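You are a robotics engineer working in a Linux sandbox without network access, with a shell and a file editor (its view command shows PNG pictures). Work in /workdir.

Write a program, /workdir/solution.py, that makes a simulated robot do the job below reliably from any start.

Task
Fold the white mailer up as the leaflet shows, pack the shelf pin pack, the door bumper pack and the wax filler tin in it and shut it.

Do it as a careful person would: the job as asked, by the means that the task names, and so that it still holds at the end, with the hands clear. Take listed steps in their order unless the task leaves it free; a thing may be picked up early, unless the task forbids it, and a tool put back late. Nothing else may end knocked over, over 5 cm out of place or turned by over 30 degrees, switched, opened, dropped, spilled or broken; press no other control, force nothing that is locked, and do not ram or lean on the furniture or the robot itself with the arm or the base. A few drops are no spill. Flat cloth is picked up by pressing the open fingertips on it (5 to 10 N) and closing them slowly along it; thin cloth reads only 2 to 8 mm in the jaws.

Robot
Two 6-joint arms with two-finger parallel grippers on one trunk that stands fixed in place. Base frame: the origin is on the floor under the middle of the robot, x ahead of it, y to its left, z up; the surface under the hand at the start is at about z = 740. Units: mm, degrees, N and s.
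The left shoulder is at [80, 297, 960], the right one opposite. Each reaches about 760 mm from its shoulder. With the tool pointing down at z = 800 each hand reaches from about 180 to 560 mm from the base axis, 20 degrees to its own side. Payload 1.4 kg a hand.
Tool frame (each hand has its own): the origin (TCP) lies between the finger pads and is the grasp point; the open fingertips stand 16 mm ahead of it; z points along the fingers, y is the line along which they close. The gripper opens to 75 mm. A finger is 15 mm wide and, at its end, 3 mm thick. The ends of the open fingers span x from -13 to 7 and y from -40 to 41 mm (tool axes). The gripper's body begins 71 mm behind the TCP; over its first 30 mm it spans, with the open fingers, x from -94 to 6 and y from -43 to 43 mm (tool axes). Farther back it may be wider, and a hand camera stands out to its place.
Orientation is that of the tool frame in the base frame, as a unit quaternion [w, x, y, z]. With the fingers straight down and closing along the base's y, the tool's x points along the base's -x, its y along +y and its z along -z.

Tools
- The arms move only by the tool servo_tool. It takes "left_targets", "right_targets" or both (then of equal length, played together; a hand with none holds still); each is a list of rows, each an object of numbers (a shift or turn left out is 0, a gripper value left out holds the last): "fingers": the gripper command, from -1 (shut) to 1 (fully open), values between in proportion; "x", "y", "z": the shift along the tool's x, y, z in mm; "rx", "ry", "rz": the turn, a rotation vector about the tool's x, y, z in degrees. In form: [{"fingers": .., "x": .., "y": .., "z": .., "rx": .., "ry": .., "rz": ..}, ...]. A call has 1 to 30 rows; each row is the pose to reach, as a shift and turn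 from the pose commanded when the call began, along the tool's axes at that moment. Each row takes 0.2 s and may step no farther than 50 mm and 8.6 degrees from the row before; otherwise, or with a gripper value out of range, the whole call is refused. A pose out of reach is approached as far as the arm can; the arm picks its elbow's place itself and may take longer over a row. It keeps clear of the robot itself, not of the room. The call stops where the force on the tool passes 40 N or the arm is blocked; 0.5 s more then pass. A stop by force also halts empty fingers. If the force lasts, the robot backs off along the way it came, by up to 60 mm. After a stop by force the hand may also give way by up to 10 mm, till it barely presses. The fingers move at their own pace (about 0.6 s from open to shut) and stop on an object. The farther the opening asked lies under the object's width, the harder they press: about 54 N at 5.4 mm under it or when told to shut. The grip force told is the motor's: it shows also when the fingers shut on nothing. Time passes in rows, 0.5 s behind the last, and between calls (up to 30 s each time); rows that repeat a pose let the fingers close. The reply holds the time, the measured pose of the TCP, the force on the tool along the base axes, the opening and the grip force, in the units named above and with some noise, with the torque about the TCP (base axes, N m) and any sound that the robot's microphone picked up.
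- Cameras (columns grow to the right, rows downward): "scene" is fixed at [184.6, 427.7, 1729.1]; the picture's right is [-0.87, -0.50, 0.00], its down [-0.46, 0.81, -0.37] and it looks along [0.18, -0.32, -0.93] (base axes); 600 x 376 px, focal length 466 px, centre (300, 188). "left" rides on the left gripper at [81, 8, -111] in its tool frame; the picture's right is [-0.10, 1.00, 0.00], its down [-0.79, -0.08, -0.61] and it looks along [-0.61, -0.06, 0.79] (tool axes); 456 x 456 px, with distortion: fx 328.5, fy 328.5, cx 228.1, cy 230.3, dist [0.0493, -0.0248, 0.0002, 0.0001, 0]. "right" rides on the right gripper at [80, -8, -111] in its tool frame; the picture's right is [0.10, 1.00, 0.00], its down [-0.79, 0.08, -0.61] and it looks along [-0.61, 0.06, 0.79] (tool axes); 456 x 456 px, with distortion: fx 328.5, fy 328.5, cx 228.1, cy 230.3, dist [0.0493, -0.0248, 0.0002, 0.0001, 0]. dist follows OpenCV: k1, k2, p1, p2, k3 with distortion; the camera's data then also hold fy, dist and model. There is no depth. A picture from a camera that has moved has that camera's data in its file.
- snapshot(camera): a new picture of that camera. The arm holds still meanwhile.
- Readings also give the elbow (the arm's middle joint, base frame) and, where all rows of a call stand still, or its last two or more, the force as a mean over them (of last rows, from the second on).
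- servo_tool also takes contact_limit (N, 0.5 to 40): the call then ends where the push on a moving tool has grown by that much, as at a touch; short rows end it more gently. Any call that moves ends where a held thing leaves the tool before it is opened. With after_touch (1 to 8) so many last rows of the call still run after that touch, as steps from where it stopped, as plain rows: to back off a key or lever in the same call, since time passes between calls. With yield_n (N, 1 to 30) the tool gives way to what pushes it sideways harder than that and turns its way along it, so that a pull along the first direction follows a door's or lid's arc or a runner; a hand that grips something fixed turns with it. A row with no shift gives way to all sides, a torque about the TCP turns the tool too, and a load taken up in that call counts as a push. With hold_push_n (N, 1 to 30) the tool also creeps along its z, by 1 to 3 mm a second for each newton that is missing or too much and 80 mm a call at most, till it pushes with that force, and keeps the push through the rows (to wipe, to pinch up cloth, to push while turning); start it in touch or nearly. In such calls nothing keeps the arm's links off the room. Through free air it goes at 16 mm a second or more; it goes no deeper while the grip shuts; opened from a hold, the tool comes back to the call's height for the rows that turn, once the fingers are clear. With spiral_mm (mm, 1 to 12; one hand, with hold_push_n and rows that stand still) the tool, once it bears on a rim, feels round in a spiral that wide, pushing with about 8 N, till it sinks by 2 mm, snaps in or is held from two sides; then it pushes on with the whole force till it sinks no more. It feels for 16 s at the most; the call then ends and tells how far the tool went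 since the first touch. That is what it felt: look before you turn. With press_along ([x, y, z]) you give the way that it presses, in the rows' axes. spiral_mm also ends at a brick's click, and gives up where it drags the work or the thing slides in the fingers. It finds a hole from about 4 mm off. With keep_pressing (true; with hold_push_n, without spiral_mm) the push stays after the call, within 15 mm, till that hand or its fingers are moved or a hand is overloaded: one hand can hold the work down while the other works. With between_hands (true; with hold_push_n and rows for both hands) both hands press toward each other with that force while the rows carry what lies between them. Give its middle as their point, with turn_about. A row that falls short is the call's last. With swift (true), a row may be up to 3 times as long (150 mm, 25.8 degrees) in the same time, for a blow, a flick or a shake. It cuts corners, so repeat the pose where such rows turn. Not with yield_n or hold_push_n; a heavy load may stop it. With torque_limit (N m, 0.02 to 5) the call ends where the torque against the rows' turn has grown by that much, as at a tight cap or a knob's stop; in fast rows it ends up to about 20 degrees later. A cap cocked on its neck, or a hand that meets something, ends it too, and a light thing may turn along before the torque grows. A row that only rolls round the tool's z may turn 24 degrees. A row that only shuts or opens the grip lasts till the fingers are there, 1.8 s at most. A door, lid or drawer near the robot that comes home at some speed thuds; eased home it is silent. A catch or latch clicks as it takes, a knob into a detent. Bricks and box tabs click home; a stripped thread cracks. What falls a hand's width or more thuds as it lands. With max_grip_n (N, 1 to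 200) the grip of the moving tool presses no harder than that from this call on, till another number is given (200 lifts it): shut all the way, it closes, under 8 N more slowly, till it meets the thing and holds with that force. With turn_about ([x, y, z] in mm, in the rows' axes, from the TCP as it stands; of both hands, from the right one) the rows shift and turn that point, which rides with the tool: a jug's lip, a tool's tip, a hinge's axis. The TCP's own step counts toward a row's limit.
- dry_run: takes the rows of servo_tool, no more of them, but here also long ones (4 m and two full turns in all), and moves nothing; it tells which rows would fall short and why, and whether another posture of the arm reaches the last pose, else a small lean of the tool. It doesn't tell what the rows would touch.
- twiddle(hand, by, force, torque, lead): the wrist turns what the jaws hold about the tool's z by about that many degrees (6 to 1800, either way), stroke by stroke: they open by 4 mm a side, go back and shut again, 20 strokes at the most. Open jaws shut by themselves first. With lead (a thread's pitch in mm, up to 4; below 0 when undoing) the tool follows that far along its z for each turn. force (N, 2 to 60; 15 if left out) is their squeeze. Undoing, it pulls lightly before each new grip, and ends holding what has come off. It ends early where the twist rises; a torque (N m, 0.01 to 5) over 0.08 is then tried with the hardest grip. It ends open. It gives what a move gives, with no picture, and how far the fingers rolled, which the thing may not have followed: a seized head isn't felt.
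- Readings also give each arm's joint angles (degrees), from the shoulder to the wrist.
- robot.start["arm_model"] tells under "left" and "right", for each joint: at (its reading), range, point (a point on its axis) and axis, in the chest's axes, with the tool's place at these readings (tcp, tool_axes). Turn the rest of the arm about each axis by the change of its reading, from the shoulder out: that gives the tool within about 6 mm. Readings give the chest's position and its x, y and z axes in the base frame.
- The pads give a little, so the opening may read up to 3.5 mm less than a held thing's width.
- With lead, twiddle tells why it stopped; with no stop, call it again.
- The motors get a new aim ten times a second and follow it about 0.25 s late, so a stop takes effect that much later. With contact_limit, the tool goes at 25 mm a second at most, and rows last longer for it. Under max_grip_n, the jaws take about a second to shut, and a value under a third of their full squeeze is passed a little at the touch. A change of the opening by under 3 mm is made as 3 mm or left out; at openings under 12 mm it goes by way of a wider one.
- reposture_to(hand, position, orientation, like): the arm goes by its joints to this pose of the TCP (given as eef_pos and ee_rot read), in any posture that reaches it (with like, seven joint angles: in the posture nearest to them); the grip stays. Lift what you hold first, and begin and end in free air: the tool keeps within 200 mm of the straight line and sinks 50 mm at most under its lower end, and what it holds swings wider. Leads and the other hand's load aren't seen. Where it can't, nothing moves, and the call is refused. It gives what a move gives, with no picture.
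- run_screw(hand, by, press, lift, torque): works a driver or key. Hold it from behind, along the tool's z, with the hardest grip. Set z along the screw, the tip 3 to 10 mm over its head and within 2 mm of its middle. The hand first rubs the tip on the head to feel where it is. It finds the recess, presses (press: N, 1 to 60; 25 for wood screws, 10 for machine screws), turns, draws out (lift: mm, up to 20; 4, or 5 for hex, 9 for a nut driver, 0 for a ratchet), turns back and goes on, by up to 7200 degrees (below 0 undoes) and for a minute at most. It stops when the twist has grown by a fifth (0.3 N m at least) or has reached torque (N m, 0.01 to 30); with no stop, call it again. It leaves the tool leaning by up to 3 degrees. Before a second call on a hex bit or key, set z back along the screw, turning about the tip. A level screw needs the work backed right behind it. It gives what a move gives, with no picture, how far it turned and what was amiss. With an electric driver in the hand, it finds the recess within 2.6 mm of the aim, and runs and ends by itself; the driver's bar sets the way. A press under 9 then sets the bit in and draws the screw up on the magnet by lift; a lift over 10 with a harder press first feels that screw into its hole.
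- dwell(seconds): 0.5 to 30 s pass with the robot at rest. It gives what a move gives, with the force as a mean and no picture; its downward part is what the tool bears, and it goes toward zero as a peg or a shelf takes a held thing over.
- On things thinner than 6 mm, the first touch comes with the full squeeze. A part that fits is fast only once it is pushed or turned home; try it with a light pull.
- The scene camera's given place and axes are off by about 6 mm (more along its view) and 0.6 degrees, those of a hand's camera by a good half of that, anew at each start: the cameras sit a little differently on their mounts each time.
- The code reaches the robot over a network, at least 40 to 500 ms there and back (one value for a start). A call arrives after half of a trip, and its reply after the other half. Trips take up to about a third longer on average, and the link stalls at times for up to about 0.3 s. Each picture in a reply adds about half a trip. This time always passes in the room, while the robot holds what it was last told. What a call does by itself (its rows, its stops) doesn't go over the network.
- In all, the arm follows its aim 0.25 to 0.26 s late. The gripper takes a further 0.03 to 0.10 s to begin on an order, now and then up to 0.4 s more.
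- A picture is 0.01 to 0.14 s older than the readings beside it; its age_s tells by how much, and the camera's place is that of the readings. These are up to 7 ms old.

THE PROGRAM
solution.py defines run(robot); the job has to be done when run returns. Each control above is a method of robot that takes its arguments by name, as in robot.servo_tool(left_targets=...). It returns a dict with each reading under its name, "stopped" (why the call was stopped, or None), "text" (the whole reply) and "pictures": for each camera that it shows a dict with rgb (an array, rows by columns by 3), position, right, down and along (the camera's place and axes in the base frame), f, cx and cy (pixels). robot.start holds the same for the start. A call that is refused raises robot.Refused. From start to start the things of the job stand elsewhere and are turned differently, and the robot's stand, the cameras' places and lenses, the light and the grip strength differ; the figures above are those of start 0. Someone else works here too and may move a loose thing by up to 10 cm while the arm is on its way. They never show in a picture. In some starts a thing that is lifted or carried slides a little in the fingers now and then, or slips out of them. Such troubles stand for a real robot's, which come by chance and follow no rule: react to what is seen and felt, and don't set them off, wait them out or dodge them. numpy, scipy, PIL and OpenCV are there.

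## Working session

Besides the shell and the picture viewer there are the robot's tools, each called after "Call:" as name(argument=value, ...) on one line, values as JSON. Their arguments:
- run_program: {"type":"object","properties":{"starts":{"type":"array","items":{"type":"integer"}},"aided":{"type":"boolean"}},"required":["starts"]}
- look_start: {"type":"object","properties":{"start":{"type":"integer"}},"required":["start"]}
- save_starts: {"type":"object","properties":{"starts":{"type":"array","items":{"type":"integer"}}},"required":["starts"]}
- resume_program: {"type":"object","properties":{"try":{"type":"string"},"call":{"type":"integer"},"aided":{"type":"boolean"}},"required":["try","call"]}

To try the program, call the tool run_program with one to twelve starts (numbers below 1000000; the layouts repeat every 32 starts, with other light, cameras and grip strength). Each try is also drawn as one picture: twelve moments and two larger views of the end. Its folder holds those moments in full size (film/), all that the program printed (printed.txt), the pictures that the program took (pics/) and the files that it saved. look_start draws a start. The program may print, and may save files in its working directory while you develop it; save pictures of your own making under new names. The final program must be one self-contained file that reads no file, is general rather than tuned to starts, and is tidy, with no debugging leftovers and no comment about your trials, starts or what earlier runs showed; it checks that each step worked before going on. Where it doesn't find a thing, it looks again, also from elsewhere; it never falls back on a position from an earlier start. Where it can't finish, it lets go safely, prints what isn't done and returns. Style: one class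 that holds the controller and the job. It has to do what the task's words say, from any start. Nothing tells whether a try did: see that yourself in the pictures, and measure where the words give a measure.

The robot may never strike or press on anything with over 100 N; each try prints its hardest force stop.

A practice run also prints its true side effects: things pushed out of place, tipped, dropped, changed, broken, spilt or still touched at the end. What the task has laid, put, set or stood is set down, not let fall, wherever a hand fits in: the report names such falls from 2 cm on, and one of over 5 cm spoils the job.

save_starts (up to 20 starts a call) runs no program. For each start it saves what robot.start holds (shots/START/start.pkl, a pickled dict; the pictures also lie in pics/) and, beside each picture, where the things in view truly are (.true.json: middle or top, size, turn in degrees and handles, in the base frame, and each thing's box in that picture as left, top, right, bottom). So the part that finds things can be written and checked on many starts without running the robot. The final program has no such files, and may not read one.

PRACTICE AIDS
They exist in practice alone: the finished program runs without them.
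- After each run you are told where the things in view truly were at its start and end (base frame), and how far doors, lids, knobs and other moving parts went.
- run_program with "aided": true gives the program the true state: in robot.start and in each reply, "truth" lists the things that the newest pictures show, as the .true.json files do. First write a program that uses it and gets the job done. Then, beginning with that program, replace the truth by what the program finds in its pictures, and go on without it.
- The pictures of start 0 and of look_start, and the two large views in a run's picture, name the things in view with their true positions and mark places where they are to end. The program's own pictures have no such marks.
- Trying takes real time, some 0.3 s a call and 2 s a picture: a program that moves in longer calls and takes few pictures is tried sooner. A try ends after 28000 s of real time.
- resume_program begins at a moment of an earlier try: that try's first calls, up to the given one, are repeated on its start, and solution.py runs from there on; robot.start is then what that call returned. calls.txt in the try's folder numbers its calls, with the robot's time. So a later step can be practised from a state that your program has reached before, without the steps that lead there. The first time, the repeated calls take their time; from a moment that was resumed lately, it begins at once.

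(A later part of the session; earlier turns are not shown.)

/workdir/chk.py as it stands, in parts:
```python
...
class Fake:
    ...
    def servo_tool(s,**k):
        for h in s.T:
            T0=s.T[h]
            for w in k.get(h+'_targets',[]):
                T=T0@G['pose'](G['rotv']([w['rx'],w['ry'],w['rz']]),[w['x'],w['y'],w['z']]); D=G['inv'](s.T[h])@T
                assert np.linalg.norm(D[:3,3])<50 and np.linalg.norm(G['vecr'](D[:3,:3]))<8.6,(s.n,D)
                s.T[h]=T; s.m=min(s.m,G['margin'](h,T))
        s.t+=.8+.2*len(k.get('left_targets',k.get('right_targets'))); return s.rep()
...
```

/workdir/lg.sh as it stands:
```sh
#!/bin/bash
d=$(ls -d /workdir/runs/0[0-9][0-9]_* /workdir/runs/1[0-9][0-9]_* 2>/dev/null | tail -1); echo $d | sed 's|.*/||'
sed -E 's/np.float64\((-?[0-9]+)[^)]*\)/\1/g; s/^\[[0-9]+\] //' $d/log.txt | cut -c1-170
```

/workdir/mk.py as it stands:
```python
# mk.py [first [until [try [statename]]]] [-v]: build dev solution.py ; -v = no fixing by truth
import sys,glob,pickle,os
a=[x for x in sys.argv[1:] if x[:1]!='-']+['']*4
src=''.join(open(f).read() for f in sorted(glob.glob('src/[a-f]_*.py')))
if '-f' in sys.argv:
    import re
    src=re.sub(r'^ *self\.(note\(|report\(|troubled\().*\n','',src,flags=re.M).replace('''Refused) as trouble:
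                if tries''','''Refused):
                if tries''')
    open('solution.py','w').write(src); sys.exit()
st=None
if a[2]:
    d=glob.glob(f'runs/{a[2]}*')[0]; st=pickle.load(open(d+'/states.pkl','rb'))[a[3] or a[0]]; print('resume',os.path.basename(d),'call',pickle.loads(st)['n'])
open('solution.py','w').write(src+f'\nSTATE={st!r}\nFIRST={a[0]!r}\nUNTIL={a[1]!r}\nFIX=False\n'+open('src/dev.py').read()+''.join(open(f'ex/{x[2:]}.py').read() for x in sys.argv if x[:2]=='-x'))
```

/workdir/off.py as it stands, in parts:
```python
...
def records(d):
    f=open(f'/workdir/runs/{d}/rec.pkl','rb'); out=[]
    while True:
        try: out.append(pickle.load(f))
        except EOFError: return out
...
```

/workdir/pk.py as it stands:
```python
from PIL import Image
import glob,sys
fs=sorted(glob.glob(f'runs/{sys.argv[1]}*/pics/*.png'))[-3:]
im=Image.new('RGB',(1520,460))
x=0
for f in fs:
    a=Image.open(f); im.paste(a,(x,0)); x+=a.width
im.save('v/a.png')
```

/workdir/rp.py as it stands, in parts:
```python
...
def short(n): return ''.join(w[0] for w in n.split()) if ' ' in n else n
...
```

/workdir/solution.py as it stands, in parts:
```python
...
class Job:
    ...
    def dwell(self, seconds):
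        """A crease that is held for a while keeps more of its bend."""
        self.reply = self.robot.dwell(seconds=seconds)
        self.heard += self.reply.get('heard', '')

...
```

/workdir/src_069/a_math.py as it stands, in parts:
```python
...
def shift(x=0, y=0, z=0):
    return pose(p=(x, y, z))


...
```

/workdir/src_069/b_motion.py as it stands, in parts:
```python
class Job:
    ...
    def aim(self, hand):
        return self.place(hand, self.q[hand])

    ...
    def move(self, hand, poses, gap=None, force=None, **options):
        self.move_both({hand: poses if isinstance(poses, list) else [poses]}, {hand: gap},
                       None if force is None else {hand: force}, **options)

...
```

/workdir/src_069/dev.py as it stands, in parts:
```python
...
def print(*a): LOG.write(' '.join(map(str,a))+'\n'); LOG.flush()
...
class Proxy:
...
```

```bash
cd /workdir; python3 - <<'E'
from rp import *
for d in ['runs/081_start1014','runs/080_start1014','runs/077_start1014','runs/078_start1014','runs/079_start1014']+sorted(glob.glob('runs/070_*'))[:8]:
    S=[r for r in records(d[5:]) if r['kind']=='shot'][-1]; t=S['truth']
    print(d[5:],*[f"{short(k)}={t.get(k)}" for k in ('lid','tuck','front','back','left wing','right wing','left top','left inner','right top','right inner')])
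E
```

```text
081_start1014 lid=82.1 tuck=96.5 front=89.4 back=90.9 lw=89.8 rw=89.9 lt=80.8 li=98.5 rt=82.0 ri=97.3
080_start1014 lid=91.1 tuck=88.5 front=89.3 back=91.2 lw=89.8 rw=89.8 lt=80.9 li=98.4 rt=82.1 ri=97.2
077_start1014 lid=91.0 tuck=88.6 front=89.2 back=91.1 lw=89.9 rw=89.8 lt=80.9 li=98.3 rt=82.1 ri=97.2
078_start1014 lid=91.1 tuck=88.5 front=89.3 back=91.1 lw=89.9 rw=89.8 lt=80.9 li=98.3 rt=82.1 ri=97.2
079_start1014 lid=91.3 tuck=88.3 front=89.4 back=90.9 lw=89.9 rw=89.8 lt=81.0 li=98.3 rt=82.1 ri=97.2
070_start1014 lid=91.2 tuck=88.4 front=89.3 back=91.2 lw=89.9 rw=89.8 lt=81.0 li=98.3 rt=82.1 ri=97.2
070_start231 lid=91.0 tuck=88.6 front=89.2 back=91.2 lw=89.2 rw=89.1 lt=78.6 li=100.6 rt=79.7 ri=99.6
070_start232 lid=91.1 tuck=88.5 front=89.3 back=91.2 lw=89.1 rw=89.1 lt=77.5 li=101.7 rt=79.3 ri=99.9
070_start233 lid=91.1 tuck=88.6 front=89.2 back=91.1 lw=89.8 rw=89.9 lt=80.9 li=98.4 rt=78.7 ri=100.6
070_start234 lid=91.1 tuck=88.5 front=89.3 back=91.2 lw=89.1 rw=89.5 lt=77.6 li=101.7 rt=83.7 ri=95.6
070_start235 lid=91.1 tuck=88.5 front=89.3 back=91.2 lw=89.1 rw=89.4 lt=77.5 li=101.7 rt=78.6 ri=100.7
070_start236 lid=91.2 tuck=88.5 front=89.3 back=91.2 lw=89.4 rw=89.9 lt=79.1 li=100.2 rt=78.3 ri=101.0
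070_start237 lid=91.1 tuck=88.5 front=89.3 back=91.1 lw=89.3 rw=89.6 lt=82.1 li=97.2 rt=77.7 ri=101.5
```

```bash
cd /workdir; cat > ex/lidw.py <<'E'

_l=Job.lower_lid
def _low(s):
    _l(s); s.move(L,shift(*(s.box[:3,:3]@(0,-16,0)))@s.aim(L),step=4,wait=1)
Job.lower_lid=_low
_c=Proxy.eat
def _eat(s,r):
    _c(s,r)
    if s.truth.get('lid',0)>78 and 'time_s' in r: print(f"   t={r['time_s']:.1f}",*[f"{short(k)}={s.truth.get(k)}" for k in ('lid','tuck','front','back')],np.round(r['left_eef_pos']))
Proxy.eat=_eat
Job.attempt=lambda s,step,mend: step()
E
python3 mk.py lid '' 070_start1014 -xlidw
```

```text
resume 070_start1014 call 637
```

Call:
resume_program(try="070_start1014", call=637, aided=true)

```text
start 1014: the program ran to its end; ended at 1321 s after 35 calls; force stops 0; side effects: none; picture: runs/083_start1014/film.png
truly, at the start (base frame, mm): white mailer middle [391.0, 195.0, 741.0], turned -118.0 degrees; shelf pin pack middle [437.0, -78.0, 749.0], turned 46.0 degrees; white mailer inside top [394.0, 193.0, 743.0], turned -118.0 degrees; door bumper pack middle [349.0, -131.0, 748.0], turned 93.0 degrees; wax filler tin middle [672.0, -63.0, 749.0], turned 55.0 degrees; spin cap middle [320.0, -511.0, 755.0], turned 0.0 degrees; spin cap middle [320.0, -445.0, 755.0], turned 0.0 degrees; blue square tile middle [335.0, -350.0, 745.0], turned -90.0 degrees; white mailer right front ear middle [254.0, 135.0, 741.0], turned to -0.0 degrees (shut 90.0, open 0.0); yellow square tile middle [413.0, -350.0, 745.0], turned -90.0 degrees; setting board middle [505.0, -545.0, 766.0], turned -90.0 degrees; white mailer front wall middle [308.0, 239.0, 741.0], turned to 0.0 degrees (shut 90.0, open 0.0); white mailer right outer wall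 middle [332.0, 84.0, 741.0], turned to 0.0 degrees (shut 90.0, open 0.0); white mailer right wall top middle [315.0, 52.0, 741.0], turned to 0.0 degrees (shut 90.0, open 0.0); yellow square tile middle [491.0, -350.0, 745.0], turned -90.0 degrees; white mailer right inner wall middle [298.0, 21.0, 741.0], turned to 0.0 degrees (shut 90.0, open 0.0)
truly, at the end (base frame, mm): spin cap middle [320.0, -511.0, 755.0], turned 0.0 degrees; spin cap middle [320.0, -445.0, 755.0], turned 0.0 degrees; blue square tile middle [335.0, -350.0, 745.0], turned -90.0 degrees; yellow square tile middle [413.0, -350.0, 745.0], turned -90.0 degrees; teal oblong tile middle [345.0, -735.0, 745.0], turned 0.0 degrees; setting board middle [505.0, -545.0, 766.0], turned -90.0 degrees; yellow square tile middle [491.0, -350.0, 745.0], turned -90.0 degrees; black liner middle [450.0, -280.0, 747.0], turned 0.0 degrees; white oblong tile middle [345.0, -813.0, 745.0], turned 0.0 degrees; black liner middle [450.0, -235.0, 747.0], turned 0.0 degrees
truly, parts that move: white mailer right front ear turns from 90 (shut) to 0 (open) degrees: -0 at the start, -0 to 90 on the way, 89.5 at the end; white mailer front wall turns from 90 (shut) to 0 (open) degrees: 0 at the start, 0 to 89.8 on the way, 89.2 at the end; white mailer right outer wall turns from 90 (shut) to 0 (open) degrees: 0 at the start, 0 to 90.4 on the way, 89.6 at the end; white mailer right wall top turns from 90 (shut) to 0 (open) degrees: 0 at the start, 0 to 82.1 on the way, 82.1 at the end; white mailer right inner wall turns from 90 (shut) to 0 (open) degrees: 0 at the start, 0 to 97.2 on the way, 97.2 at the end; white mailer right back ear turns from 90 (shut) to 0 (open) degrees: 90 at the start, 90 to 90 on the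 way, 90 at the end; white mailer right lid wing turns from 90 (shut) to 0 (open) degrees: 89.9 at the start, 89.8 to 89.9 on the way, 89.8 at the end; white mailer tuck flap turns from 90 (shut) to 0 (open) degrees: 41.9 at the start, 41.9 to 134.8 on the way, 88.6 at the end
```

```bash
cd /workdir; ./lg.sh | tail -20
```

```text
(18, 135, 35) l [5 29 161] e[5 8 13] F[1 -1 4] g29.0/2 lid:9 tuck:128
(18, 140, 36) l [5 29 160] e[5 7 13] F[1 -1 5] g26.2/2 tuck:134
(36, 132, 36) l [6 9 145] e[6 12 13] F[0 2 4] g30.6/3 lid:22
(62, 128, 36) l [6 -26 107] e[6 0 9] F[0 1 2] g31.7/3 lid:54 tuck:131
(74, 112, 36) l [3 -39 79] e[3 -3 0] F[0 1 3] g41.9/2 B(378,36,-94,0) lid:72 tuck:111
closed in l [-2 -37 76] e[1 -7 -4] F[1 -1 -1] g41.8/1 B(383,40,-94,0) lid:75 tuck:107
released l [-6 -38 85] e[-3 5 0] F[0 -2 1] g59.2/0 lid:72 tuck:102
   t=1299.2 lid=88.8 tuck=90.8 front=89.2 back=91.2 [340.  56. 820.]
   t=1301.1 lid=89.0 tuck=90.7 front=89.2 back=91.2 [324.  56. 821.]
down l [-4 -59 69] e[-1 3 -1] F[1 2 0] g59.0/0 B(381,40,-94,0) front:89 lid:89 tuck:91
   t=1302.9 lid=89.1 tuck=90.6 front=89.2 back=91.2 [322.  57. 820.]
   t=1304.9 lid=91.1 tuck=88.6 front=89.2 back=91.2 [319.  61. 816.]
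pressed l [-9 -64 64] e[-5 -2 -5] F[0 0 9] g59.0/0 lid:91 tuck:89
   t=1307.5 lid=91.0 tuck=88.6 front=89.2 back=91.2 [325.  54. 896.]
   t=1311.1 lid=91.0 tuck=88.6 front=89.2 back=91.2 [325.  54. 896.]
   t=1312.7 lid=91.0 tuck=88.6 front=89.2 back=91.2 [325.  54. 897.]
look step_lid 0.87 
   t=1318.0 lid=91.0 tuck=88.6 front=89.2 back=91.2 [271. 398. 962.]
   t=1320.7 lid=91.0 tuck=88.6 front=89.2 back=91.2 [ 47. 511. 965.]
== end [672] t=1321
```

```bash
cd /workdir; grep -E "pressed|down|look step_lid" runs/081_start1014/log.txt | cut -c1-60; head -2 runs/081_start1014/calls.txt; tail -12 runs/081_start1014/calls.txt; cat > ex/peek2.py <<'E'
import numpy as np
def run(robot):
    out=open('log.txt','w')
    def say(r): out.write(f"{r['time_s']:.1f} {np.round(r['left_eef_pos'])} F{np.round(r['left_force'])} "+' '.join(f"{t['name'][13:18]}={t['now']:.1f}" for t in r.get('truth',[]) if 'now' in t and t['name'][13:] in('lid','tuck flap','front wall','back wall'))+'\n')
    for cam in ('left','scene'): r=robot.snapshot(camera=cam); say(r)
    for k in range(9):
        r=robot.servo_tool(left_targets=[{'z':-4},{'z':-8}]); say(r)
    for k in range(3): say(robot.dwell(seconds=5))
    robot.snapshot(camera='left')
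E
cp ex/peek2.py solution.py
```

```text
[722] down l [-5 -42 65] e[-5 12 -2] F[-1 -2 6] g57.9/0 fron
[724] pressed l [-7 -40 64] e[-8 13 -3] F[-3 -4 17] g57.8/0
[729] look step_lid 0.77 lid=91(+9~0) tuck=88(-8~0) lw=94(+4
1 2.6 s servo_tool
2 5.3 s servo_tool
720 1397.8 s servo_tool
721 1400.9 s servo_tool
722 1403.2 s servo_tool
723 1405.1 s servo_tool
724 1407.0 s servo_tool
725 1409.6 s servo_tool
726 1413.2 s servo_tool
727 1414.8 s servo_tool
728 1415.0 s snapshot
729 1415.4 s snapshot
730 1419.9 s servo_tool
731 1422.4 s servo_tool
```

Call:
resume_program(try="081_start1014", call=724, aided=true)

```text
start 1014: the program crashed; ended at 1408 s after 1 calls; force stops 0; side effects: wj mailer lid is still touched; picture: runs/084_start1014/film.png
truly, at the start (base frame, mm): white mailer middle [391.0, 195.0, 741.0], turned -118.0 degrees; shelf pin pack middle [437.0, -78.0, 749.0], turned 46.0 degrees; white mailer inside top [394.0, 193.0, 743.0], turned -118.0 degrees; door bumper pack middle [349.0, -131.0, 748.0], turned 93.0 degrees; wax filler tin middle [672.0, -63.0, 749.0], turned 55.0 degrees; spin cap middle [320.0, -511.0, 755.0], turned 0.0 degrees; spin cap middle [320.0, -445.0, 755.0], turned 0.0 degrees; blue square tile middle [335.0, -350.0, 745.0], turned -90.0 degrees; white mailer right front ear middle [254.0, 135.0, 741.0], turned to -0.0 degrees (shut 90.0, open 0.0); yellow square tile middle [413.0, -350.0, 745.0], turned -90.0 degrees; setting board middle [505.0, -545.0, 766.0], turned -90.0 degrees; white mailer front wall middle [308.0, 239.0, 741.0], turned to 0.0 degrees (shut 90.0, open 0.0); white mailer right outer wall middle [332.0, 84.0, 741.0], turned to 0.0 degrees (shut 90.0, open 0.0); white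 mailer right wall top middle [315.0, 52.0, 741.0], turned to 0.0 degrees (shut 90.0, open 0.0); yellow square tile middle [491.0, -350.0, 745.0], turned -90.0 degrees; white mailer right inner wall middle [298.0, 21.0, 741.0], turned to 0.0 degrees (shut 90.0, open 0.0)
truly, at the end (base frame, mm): white mailer lid middle [376.0, 27.0, 804.0], turned to 91.5 degrees (shut 90.0, open 0.0); white mailer tuck flap middle [317.0, 30.0, 773.0], turned to 88.1 degrees (shut 90.0, open 0.0); white mailer front wall middle [313.0, 30.0, 774.0], turned to 89.3 degrees (shut 90.0, open 0.0); white mailer right wall top middle [370.0, -63.0, 807.0], turned to 82.0 degrees (shut 90.0, open 0.0); white mailer left wall top middle [381.0, 117.0, 807.0], turned to 80.8 degrees (shut 90.0, open 0.0); white mailer left front ear middle [346.0, 119.0, 773.0], turned to 89.6 degrees (shut 90.0, open 0.0); white mailer left lid wing middle [381.0, 109.0, 780.0], turned to 89.8 degrees (shut 90.0, open 0.0); white mailer left inner wall middle [380.0, 113.0, 776.0], turned to 98.5 degrees (shut 90.0, open 0.0); white mailer right front ear middle [335.0, -61.0, 773.0], turned to 89.5 degrees (shut 90.0, open 0.0); white mailer right outer wall middle [369.0, -67.0, 774.0], turned to 89.6 degrees (shut 90.0, open 0.0); white mailer right inner wall middle [370.0, -60.0, 775.0], turned to 97.3 degrees (shut 90.0, open 0.0); white mailer right lid wing middle [371.0, -55.0, 780.0], turned to 89.9 degrees (shut 90.0, open 0.0); white mailer back wall middle [436.0, 23.0, 774.0], turned to 90.7 degrees (shut 90.0, open 0.0); black liner middle [450.0, -235.0, 747.0], turned 0.0 degrees; black liner middle [450.0, -280.0, 747.0], turned 0.0 degrees; blue square tile middle [335.0, -350.0,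 745.0], turned -90.0 degrees
truly, parts that move: white mailer right front ear turns from 90 (shut) to 0 (open) degrees: -0 at the start, -0 to 90 on the way, 89.5 at the end; white mailer front wall turns from 90 (shut) to 0 (open) degrees: 0 at the start, 0 to 89.8 on the way, 89.3 at the end; white mailer right outer wall turns from 90 (shut) to 0 (open) degrees: 0 at the start, 0 to 90.4 on the way, 89.6 at the end; white mailer right wall top turns from 90 (shut) to 0 (open) degrees: 0 at the start, 0 to 82.1 on the way, 82 at the end; white mailer right inner wall turns from 90 (shut) to 0 (open) degrees: 0 at the start, 0 to 97.3 on the way, 97.3 at the end; white mailer right back ear turns from 90 (shut) to 0 (open) degrees: 90 at the start, 89.6 to 90 on the way, 89.6 at the end; white mailer right lid wing turns from 90 (shut) to 0 (open) degrees: 89.9 at the start, 89.9 to 90.7 on the way, 89.9 at the end; white mailer tuck flap turns from 90 (shut) to 0 (open) degrees: 41.9 at the start, 41.9 to 138 on the way, 88.1 at the end
Traceback (most recent call last):
  File "solution.py", line 5, in run
    for cam in ('left','scene'): r=robot.snapshot(camera=cam); say(r)
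                                                               ~~~^^^
  File "solution.py", line 4, in say
    def say(r): out.write(f"{r['time_s']:.1f} {np.round(r['left_eef_pos'])} F{np.round(r['left_force'])} "+' '.join(f"{t['name'][13:18]}={t['now']:.1f}" for t in r.get('truth',[]) if 'now' in t and t['name'][13:] in('lid','tuck flap','front wall','back wall'))+'\n')
                             ~^^^^^^^^^^
KeyError: 'time_s'
```

```bash
cd /workdir; cp final_069.py solution.py; ./lg.sh; python3 pk.py 084
```

```text
084_start1014
```

```bash
cd /workdir; sed -i "s/r=robot.snapshot(camera=cam); say(r)/robot.snapshot(camera=cam)/" ex/peek2.py; cp ex/peek2.py solution.py
```

```text
(no output)
```

Call:
resume_program(try="081_start1014", call=724, aided=true)

```text
start 1014: the program ran to its end; ended at 1436 s after 15 calls; force stops 0; side effects: none; picture: runs/085_start1014/film.png
truly, at the start (base frame, mm): white mailer middle [391.0, 195.0, 741.0], turned -118.0 degrees; shelf pin pack middle [437.0, -78.0, 749.0], turned 46.0 degrees; white mailer inside top [394.0, 193.0, 743.0], turned -118.0 degrees; door bumper pack middle [349.0, -131.0, 748.0], turned 93.0 degrees; wax filler tin middle [672.0, -63.0, 749.0], turned 55.0 degrees; spin cap middle [320.0, -511.0, 755.0], turned 0.0 degrees; spin cap middle [320.0, -445.0, 755.0], turned 0.0 degrees; blue square tile middle [335.0, -350.0, 745.0], turned -90.0 degrees; white mailer right front ear middle [254.0, 135.0, 741.0], turned to -0.0 degrees (shut 90.0, open 0.0); yellow square tile middle [413.0, -350.0, 745.0], turned -90.0 degrees; setting board middle [505.0, -545.0, 766.0], turned -90.0 degrees; white mailer front wall middle [308.0, 239.0, 741.0], turned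 to 0.0 degrees (shut 90.0, open 0.0); white mailer right outer wall middle [332.0, 84.0, 741.0], turned to 0.0 degrees (shut 90.0, open 0.0); white mailer right wall top middle [315.0, 52.0, 741.0], turned to 0.0 degrees (shut 90.0, open 0.0); yellow square tile middle [491.0, -350.0, 745.0], turned -90.0 degrees; white mailer right inner wall middle [298.0, 21.0, 741.0], turned to 0.0 degrees (shut 90.0, open 0.0)
truly, at the end (base frame, mm): white mailer lid middle [358.0, 61.0, 804.0], turned to 90.9 degrees (shut 90.0, open 0.0); white mailer front wall middle [296.0, 65.0, 774.0], turned to 89.4 degrees (shut 90.0, open 0.0); white mailer tuck flap middle [299.0, 65.0, 773.0], turned to 88.7 degrees (shut 90.0, open 0.0); white mailer left wall top middle [364.0, 151.0, 807.0], turned to 80.8 degrees (shut 90.0, open 0.0); white mailer left front ear middle [329.0, 153.0, 773.0], turned to 89.6 degrees (shut 90.0, open 0.0); white mailer left lid wing middle [364.0, 143.0, 780.0], turned to 89.8 degrees (shut 90.0, open 0.0); white mailer left inner wall middle [363.0, 147.0, 776.0], turned to 98.5 degrees (shut 90.0, open 0.0); white mailer left outer wall middle [364.0, 154.0, 774.0], turned to 89.6 degrees (shut 90.0, open 0.0); white mailer right wall top middle [352.0, -29.0, 807.0], turned to 82.0 degrees (shut 90.0, open 0.0); white mailer right outer wall middle [352.0, -33.0, 774.0], turned to 89.6 degrees (shut 90.0, open 0.0); white mailer right inner wall middle [352.0, -26.0, 775.0], turned to 97.3 degrees (shut 90.0, open 0.0); white mailer right lid wing middle [353.0, -21.0, 780.0], turned to 89.8 degrees (shut 90.0, open 0.0); white mailer back wall middle [418.0, 57.0, 774.0], turned to 91.0 degrees (shut 90.0, open 0.0); black liner middle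 [450.0, -235.0, 747.0], turned 0.0 degrees; black liner middle [450.0, -280.0, 747.0], turned 0.0 degrees; blue square tile middle [335.0, -350.0, 745.0], turned -90.0 degrees
truly, parts that move: white mailer right front ear turns from 90 (shut) to 0 (open) degrees: -0 at the start, -0 to 89.6 on the way, 89.6 at the end; white mailer front wall turns from 90 (shut) to 0 (open) degrees: 0 at the start, 0 to 89.4 on the way, 89.4 at the end; white mailer right outer wall turns from 90 (shut) to 0 (open) degrees: 0 at the start, 0 to 89.6 on the way, 89.6 at the end; white mailer right wall top turns from 90 (shut) to 0 (open) degrees: 0 at the start, 0 to 82 on the way, 82 at the end; white mailer right inner wall turns from 90 (shut) to 0 (open) degrees: 0 at the start, 0 to 97.3 on the way, 97.3 at the end; white mailer lid turns from 90 (shut) to 0 (open) degrees: 91.5 at the start, 90.9 to 91.5 on the way, 90.9 at the end; white mailer tuck flap turns from 90 (shut) to 0 (open) degrees: 88.1 at the start, 88.1 to 88.7 on the way, 88.7 at the end; white mailer left wall top turns from 90 (shut) to 0 (open) degrees: 80.8 at the start, 80.8 to 80.8 on the way, 80.8 at the end
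```

```bash
cd /workdir; cp final_069.py solution.py; ./lg.sh; python3 pk.py 085
```

```text
085_start1014
1409.0 [334.  50. 815.] F[-2.  1. 14.] lid=91.5 tuck =88.1 front=89.3 back =90.7
1410.2 [335.  51. 814.] F[-1. -3.  9.] lid=91.5 tuck =88.1 front=89.3 back =90.7
1411.4 [333.  56. 816.] F[ 1. -3.  4.] lid=91.4 tuck =88.1 front=89.3 back =90.8
1412.5 [328.  66. 817.] F[ 0. -2.  3.] lid=91.3 tuck =88.3 front=89.3 back =90.9
1413.7 [322.  76. 820.] F[ 2. -2.  2.] lid=91.3 tuck =88.3 front=89.4 back =90.9
1414.8 [315.  86. 822.] F[ 1. -2.  0.] lid=91.2 front=89.4 tuck =88.4 back =91.0
1416.0 [308.  96. 824.] F[ 1. -1. -1.] tuck =88.7 front=89.4 lid=90.9 back =91.0
1417.1 [304. 102. 830.] F[ 0. -1. -1.] front=89.4 tuck =88.7 lid=90.9 back =91.0
1418.3 [306. 105. 837.] F[-0. -0. -2.] front=89.4 tuck =88.7 lid=90.9 back =91.0
1424.0 [307. 105. 837.] F[-0. -1. -0.] front=89.4 tuck =88.7 lid=90.9 back =91.0
1429.9 [307. 105. 838.] F[ 0.  0. -1.] front=89.4 tuck =88.7 lid=90.9 back =91.0
1435.7 [308. 105. 838.] F[-0.  1. -1.] lid=90.9 front=89.4 tuck =88.7 back =91.0
```

```bash
cd /workdir && ls && cat src/f_lid.py
```

```text
__pycache__
b.sh
chk.py
ctl.py
dry.pkl
e1.py
ed.py
edge.pkl
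endpic.py
ex
final_057.py
final_069.py
geo.py
hit.pkl
k.pkl
kin.py
last.sh
lay.py
lg.sh
lib.py
log.py
log.txt
lookstat.py
lx.sh
mk.py
mk.sh
montage.py
moved.py
off.py
pics
pk.py
reg.py
res.sh
rp.py
rs.py
runs
shots
shw.py
sim.py
simall.sh
solution.py
spots.sh
src
src_049
src_050
src_051
src_052
src_053
src_054
src_055
src_056
src_057
src_058
src_063
src_067
src_069
st.py
start0
sumlog.py
t1.py
t10.py
t11.py
t12.py
t13.py
t14.py
t15.py
t16.py
t17.py
t18.py
t19.py
t2.py
t20.py
t21.py
t22.py
t3.py
t4.py
t5.py
t50.py
t51.py
t52.py
t53.py
t54.py
t55.py
t56.py
t57.py
t58.py
t59.py
t6.py
t60.py
t61.py
t62.py
t63.py
t64.py
t65.py
t66.py
t7.py
t70.py
t71.py
t72.py
t73.py
t74.py
t75.py
t76.py
t77.py
t78.py
t79.py
t8.py
t80.py
t81.py
t82.py
t9.py
tail.py
v
vis0.py

    # ---------------------------------------------------------------- shutting

    def pin(self, hand, x=80, y=-34):
        """Holds the box down with shut fingers laid on the front end of a side wall."""
        def at(rise=0.0):
            side = 90 + 105 * SIGN[hand]
            return self.box @ shift(-x * SIGN[hand], y, 69 + rise) @ tool(side + 110 * SIGN[hand], 57, side)

        if norm(self.force[hand]):
            return
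        self.approach(hand, lambda: at(14), 0, max_grip_n=20)
        self.move(hand, at(10))
        self.settle(hand)
        self.move(hand, at(), step=5)
        self.press(hand, 9)
        self.note('pinned', hand)

    def fold_wing(self, hand):
        name = hand + ' wing'

        def at(a, back=0.0):
            H = self.hinge(name)
            up = np.sign(H[2, 1])
            return H @ ry(-a) @ shift(36, up * 82) @ rx(-90 * up) @ tool(0, 38) @ shift(z=-back)

        self.approach(hand, lambda: at(self.angle[name], 45), 40, 185, name)
        self.twist(hand, name, at)
        if self.angle['tuck'] > 20:                     # the hand has bent it back
            self.bent('tuck', 16)
        self.look(hand)

    def step_wings(self):
        for hand, other in ((R, L), (L, R)):
            if self.angle[hand + ' wing'] >= 82:
                continue
            self.park(other)
            self.take_wall(hand)
            x, y, yaw = {L: (378, 30, -95), R: (372, -12, -81)}[hand]
            self.carry([hand], [(max(x, self.near + 42), y, yaw)])
            self.let_go(hand, 30, 40)
            self.move(hand, shift(0, 60 * SIGN[hand], 20) @ self.aim(hand))
            self.look(hand, doubt=8)
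            self.pin(other)
            for _ in range(3):
                if self.angle[hand + ' wing'] < 82:
                    self.fold_wing(hand)
            if self.angle[hand + ' wing'] < 82:
                raise Trouble(f'the {hand} wing does not stay in')
            self.fix(hand + ' wing', self.angle[hand + ' wing'])
            if hand == R:
                self.park(R, L)

    def step_tuck(self):
        def at(lid, a, back=0.0, along=0):
            H = self.hinge('tuck', {**self.angle, 'lid': lid})
            return self.across(H, (38 + back) * cos(a), (38 + back) * sin(a), a - 90, along, 40)

        self.step_wings()
        if self.angle['tuck'] > 35:
            return
        self.pin(R)
        self.approach(L, lambda: at(self.angle['lid'], self.angle['tuck'], 14, -100), 50, height=215)
        lid, start = self.angle['lid'], self.angle['tuck']
        self.move(L, at(lid, start), step=14)
        self.take(L, 35)
        self.move(L, [at(*stage) for stage in np.linspace((lid, start), (-14, 90), 16)[1:]], wait=1)
        self.note('over', L)
        self.dwell(7)
        self.move(L, [at(*stage) for stage in np.linspace((-14, 90), (3, 47), 7)[1:]])
        self.fingers(L, 30)
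        self.move(L, at(3, 47, 28))
        self.bent('lid', 3, 4)
        self.bent('tuck', 43, 8)
        self.look(L, R)
        self.move(L, shift(-20, 0, 25) @ self.aim(L))
        if self.angle['tuck'] <= 35:
            raise Trouble('the tuck takes no crease')

    def jaws(self, lid, bend, depth, slack=0.0):
        """Tool pose and opening with one fingertip on the tuck and the other behind the lid,
        `depth` under their crease."""
        near, far = apply(ry(-bend), (34 + slack / 2, 0, -1.5))[::2], np.array([-depth, -1.5 - slack])
        H = self.hinge('tuck', {**self.angle, 'lid': lid})
        return self.across(H, *near, heading(far - near), 0, 32, norm(far - near) / 2), norm(far - near)

    def thumb(self, lid, tilt=0, gap=58):
        """Tool pose with one fingertip on the lid and the other free before it."""
        H = self.hinge('tuck', {**self.angle, 'lid': lid})
        return self.across(H, -36, -1.5, tilt - lid - 90, 0, 32, -gap / 2)

    def open_lid(self):
        """Bends a half shut lid back up, with one finger before the edge of the tuck."""
        def at(lid, before=0):
            H = self.hinge('tuck', {**self.angle, 'lid': lid})
            edge, tilt = apply(ry(-self.angle['tuck']), (57, 0, 0))[::2], np.interp(lid, (0, 50), (8, 30))
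            return self.across(H, *edge, tilt - lid - 90, 0, 32, 37.5 - before) @ shift(z=26)

        self.pin(R, 83, -54)                            # clear of the wing
        self.approach(L, lambda: at(self.angle['lid'], 14) @ shift(z=-50), 75, 215)
        start = self.angle['lid']
        self.bent('lid', 14)
        self.move(L, [at(start, 14)] + [at(lid) for lid in np.linspace(start, -16, 8)], step=12, swing=4)
        self.note('opened', L)
        self.dwell(8)
        self.move(L, [at(lid) for lid in np.linspace(-6, 28, 4)] + [at(28, 8) @ shift(z=-55)], step=14)
        self.doubt['tuck'] = 16
        self.measure(L, 'lid', 'tuck')

    def lower_lid(self):
        """Clamps the tuck under the lid between the fingers and leads it down behind the front wall."""
        def follow(down, *stages):
            poses, gaps = zip(*(self.jaws(max(angle, min(angle + lid - 3, 38)), *rest) for angle, *rest in stages))
            self.bent('lid', max(lid, 0.6 * stages[-1][0] - 8))       # where they spring to if let go
            self.bent('tuck', max(bend, 0.6 * stages[-1][1] - 16))
            self.move(L, list(poses), gap=list(gaps), force=(0, 0, -down), step=5, swing=3, wait=1)
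            self.note(f'{stages[-1]}', L)
            if norm((self.actual(L) - self.aim(L))[:3, 3]) > 28:
                raise Trouble('the lid does not follow the hand')

        self.pin(R)
        lid, bend = self.angle['lid'], self.angle['tuck']
        first = (bend, -41 * cos(bend), 14)
        T, gap = self.jaws(lid, *first)
        self.travel({L: shift(-50, 0, 48) @ T}, {L: gap}, 215, max_grip_n=40)
        self.settle(L)
        self.move(L, [shift(-16, 0, 43) @ T, shift(z=14) @ T], step=14)
        self.settle(L)
        closing = [(12, 72, -12, 15), (12, 90, 0, 15), (13, 105, 11, 12), (15, 120, 23, 6), (18, 135, 35), (18, 140, 36)]
        follow(0, (2, *first), (10, bend + 8, -41 * cos(bend + 8), 14))
        for stage in closing:
            if stage[1] > min(bend + 8, 130):
                follow(2, stage)
        follow(2, (26, 136, 36), (36, 132, 36))
        self.travel({R: shift(0, -60, 30) @ self.aim(R)}, height=85)
        follow(3, (50, 130, 36), (62, 128, 36))
        follow(3, (68, 124, 36), (74, 112, 36))
        T = self.aim(L)
        self.close_in({L: T}, (6, 6, 12))
        self.note('closed in', L)
        lead = self.aim(L) @ inv(T)
        self.bent('lid', 50)
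        self.bent('tuck', 76)
        self.move(L, [lead @ self.thumb(75, 25, 48), lead @ self.thumb(76, 10)], gap=[48, 58], step=4, swing=3, wait=1)
        self.note('released', L)
        self.move(L, [lead @ self.thumb(82), lead @ self.thumb(90)], step=4, swing=3, wait=1)

    def step_lid(self):
        """Shuts the lid, presses it home and sees whether it stays."""
        if self.angle['lid'] < (62 if self.doubt['lid'] <= 4 else 45):
            if self.angle['lid'] > 27:
                self.open_lid()
            self.step_tuck()
            self.lower_lid()
        else:
            self.approach(L, lambda: shift(z=25) @ self.thumb(self.angle['lid']), 58, 170)
            self.move(L, [self.thumb(a) for a in np.linspace(self.angle['lid'], 90, 5)], step=4, swing=3, wait=1)
        self.note('down', L)
        self.press(L, 7, 5)
        self.press(L, 15, 6)
        self.note('pressed', L)
        height = apply(self.actual(L), TIP)[2] - TABLE
        self.move(L, shift(z=70) @ self.aim(L), force=(0, 0, 0), step=8)
        self.park(R)
        self.fix('lid', 91)
        self.fix('tuck', 88)
        with suppress(Trouble):
            if 55 < height < 72 and self.look(L, doubt=8) > 0.52:
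                return self.park(L)
        self.bent('lid', 52)
        self.bent('tuck', 58)
        raise Trouble('the lid does not stay shut')

    # ---------------------------------------------------------------- the job

    def free(self, hand):
        """Lets go of the mailer and lifts the hand out over it."""
        tip = apply(inv(self.box) @ self.aim(hand), TIP)
        with suppress(Trouble):
            self.let_go(hand, 75 if self.opening(hand) > 16 else self.opening(hand) + 22)
        for height in (120, 180, 235) if norm(tip[:2]) < 130 else (120,):
            with suppress(Trouble):
                self.move(hand, self.raised(self.aim(hand), height), step=15)

    def withdraw(self):
        """Sets down or lets go of what the hands hold and takes them aside."""
        self.told = dict.fromkeys(SIGN)
        for hand in SIGN:
            with suppress(Trouble):
                self.relax(hand)
        if self.load and self.gap[R] == 0 and self.holds(self.load[0]):
            with suppress(Trouble):
                self.move(R, [self.raised(self.aim(R), 100), self.gate()], by_joints=True, step=24)
                self.put(*self.load, 55)
        self.load = None
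        for hand in sorted(SIGN, key=self.opening, reverse=True):       # the one that holds the mailer down goes last
            if not self.parked(hand):
                self.free(hand)
                self.park(hand, height=0)

    def recover(self):
        """Finds out anew how the mailer and the things lie."""
        self.withdraw()
        if self.left:
            loose = [name for name in PANELS if name in self.doubt or ('wing' in name and self.angle[name])]
            shots, fits = [self.shoot('scene')], [(0, self.box, self.angle)]
            for lid in (0, 25, 50, 91) if self.angle['lid'] > 10 else [self.angle['lid']]:
                self.box, self.angle, self.doubt = fits[0][1], {**fits[0][2], 'lid': lid}, dict.fromkeys(loose, 20)
                with suppress(Trouble):
                    fits.append((self.study(shots, 16), self.box, self.angle))
            _, self.box, self.angle = max(fits, key=lambda fit: fit[0])
            self.doubt = dict.fromkeys(loose, 20)       # one view alone may fit two angles
            hand = L if self.box[1, 3] > 0 else R
            self.face(hand, apply(self.box, (0, 0, 30)), 190)
            self.look(hand, doubt=12)
            with suppress(Trouble):
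                self.measure(hand, *loose)
            self.withdraw()

    def attempt(self, step, mend):
        """Carries out a step; if it meets with trouble, mends matters and does it again."""
        for tries in range(1, 4):
            try:
                if tries > 1:
                    mend()
                return step()
            except (Trouble, self.robot.Refused) as trouble:
                self.troubled(trouble)
                if tries == 3:
                    raise

    def persist(self, hand, step, *flaps):
        """Attempts a step with one hand while the other goes on holding the mailer down."""
        def anew():
            self.press(L if hand == R else R, 10)
            self.free(hand)
            self.doubt.update(dict.fromkeys(flaps, 20))
            with suppress(Trouble):
                self.measure(hand, *flaps)

        self.attempt(step, anew)

    def run(self):
        """Takes the steps in their order. If one fails for good, lets go and tells what is not done."""
        steps = [(self.step_calibrate, 'find the blank and the things'),
                 (self.step_clear, 'make room'),
                 (self.step_turn, 'turn the blank'),
                 (self.step_front, 'raise the front wall'),
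                 (self.step_carry, 'bring the blank before both hands'),
                 (self.step_front_ears, 'fold the front ears in'),
                 (self.step_crease_sides, 'crease the sides'),
                 (self.step_back_ears, 'fold the back ears in'),
                 (self.step_left_side, 'raise the back wall and lock the left side'),
                 (self.step_right_side, 'lock the right side'),
                 (self.step_pack, 'pack the things'),
                 (self.step_wings, "fold the lid's wings in"),
                 (self.step_tuck, 'crease the tuck'),
                 (self.step_lid, 'shut the lid')]
        for k, (step, _) in enumerate(steps):
            try:
                self.attempt(step, self.recover)
            except (Trouble, self.robot.Refused) as trouble:
                with suppress(Trouble, self.robot.Refused):
                    self.withdraw()
                print(f'Gave up: {trouble}. Not done: {", ".join(words for _, words in steps[k:])}.')
                return
        print('The mailer is folded, packed and shut.')


def run(robot):
    Job(robot).run()
```

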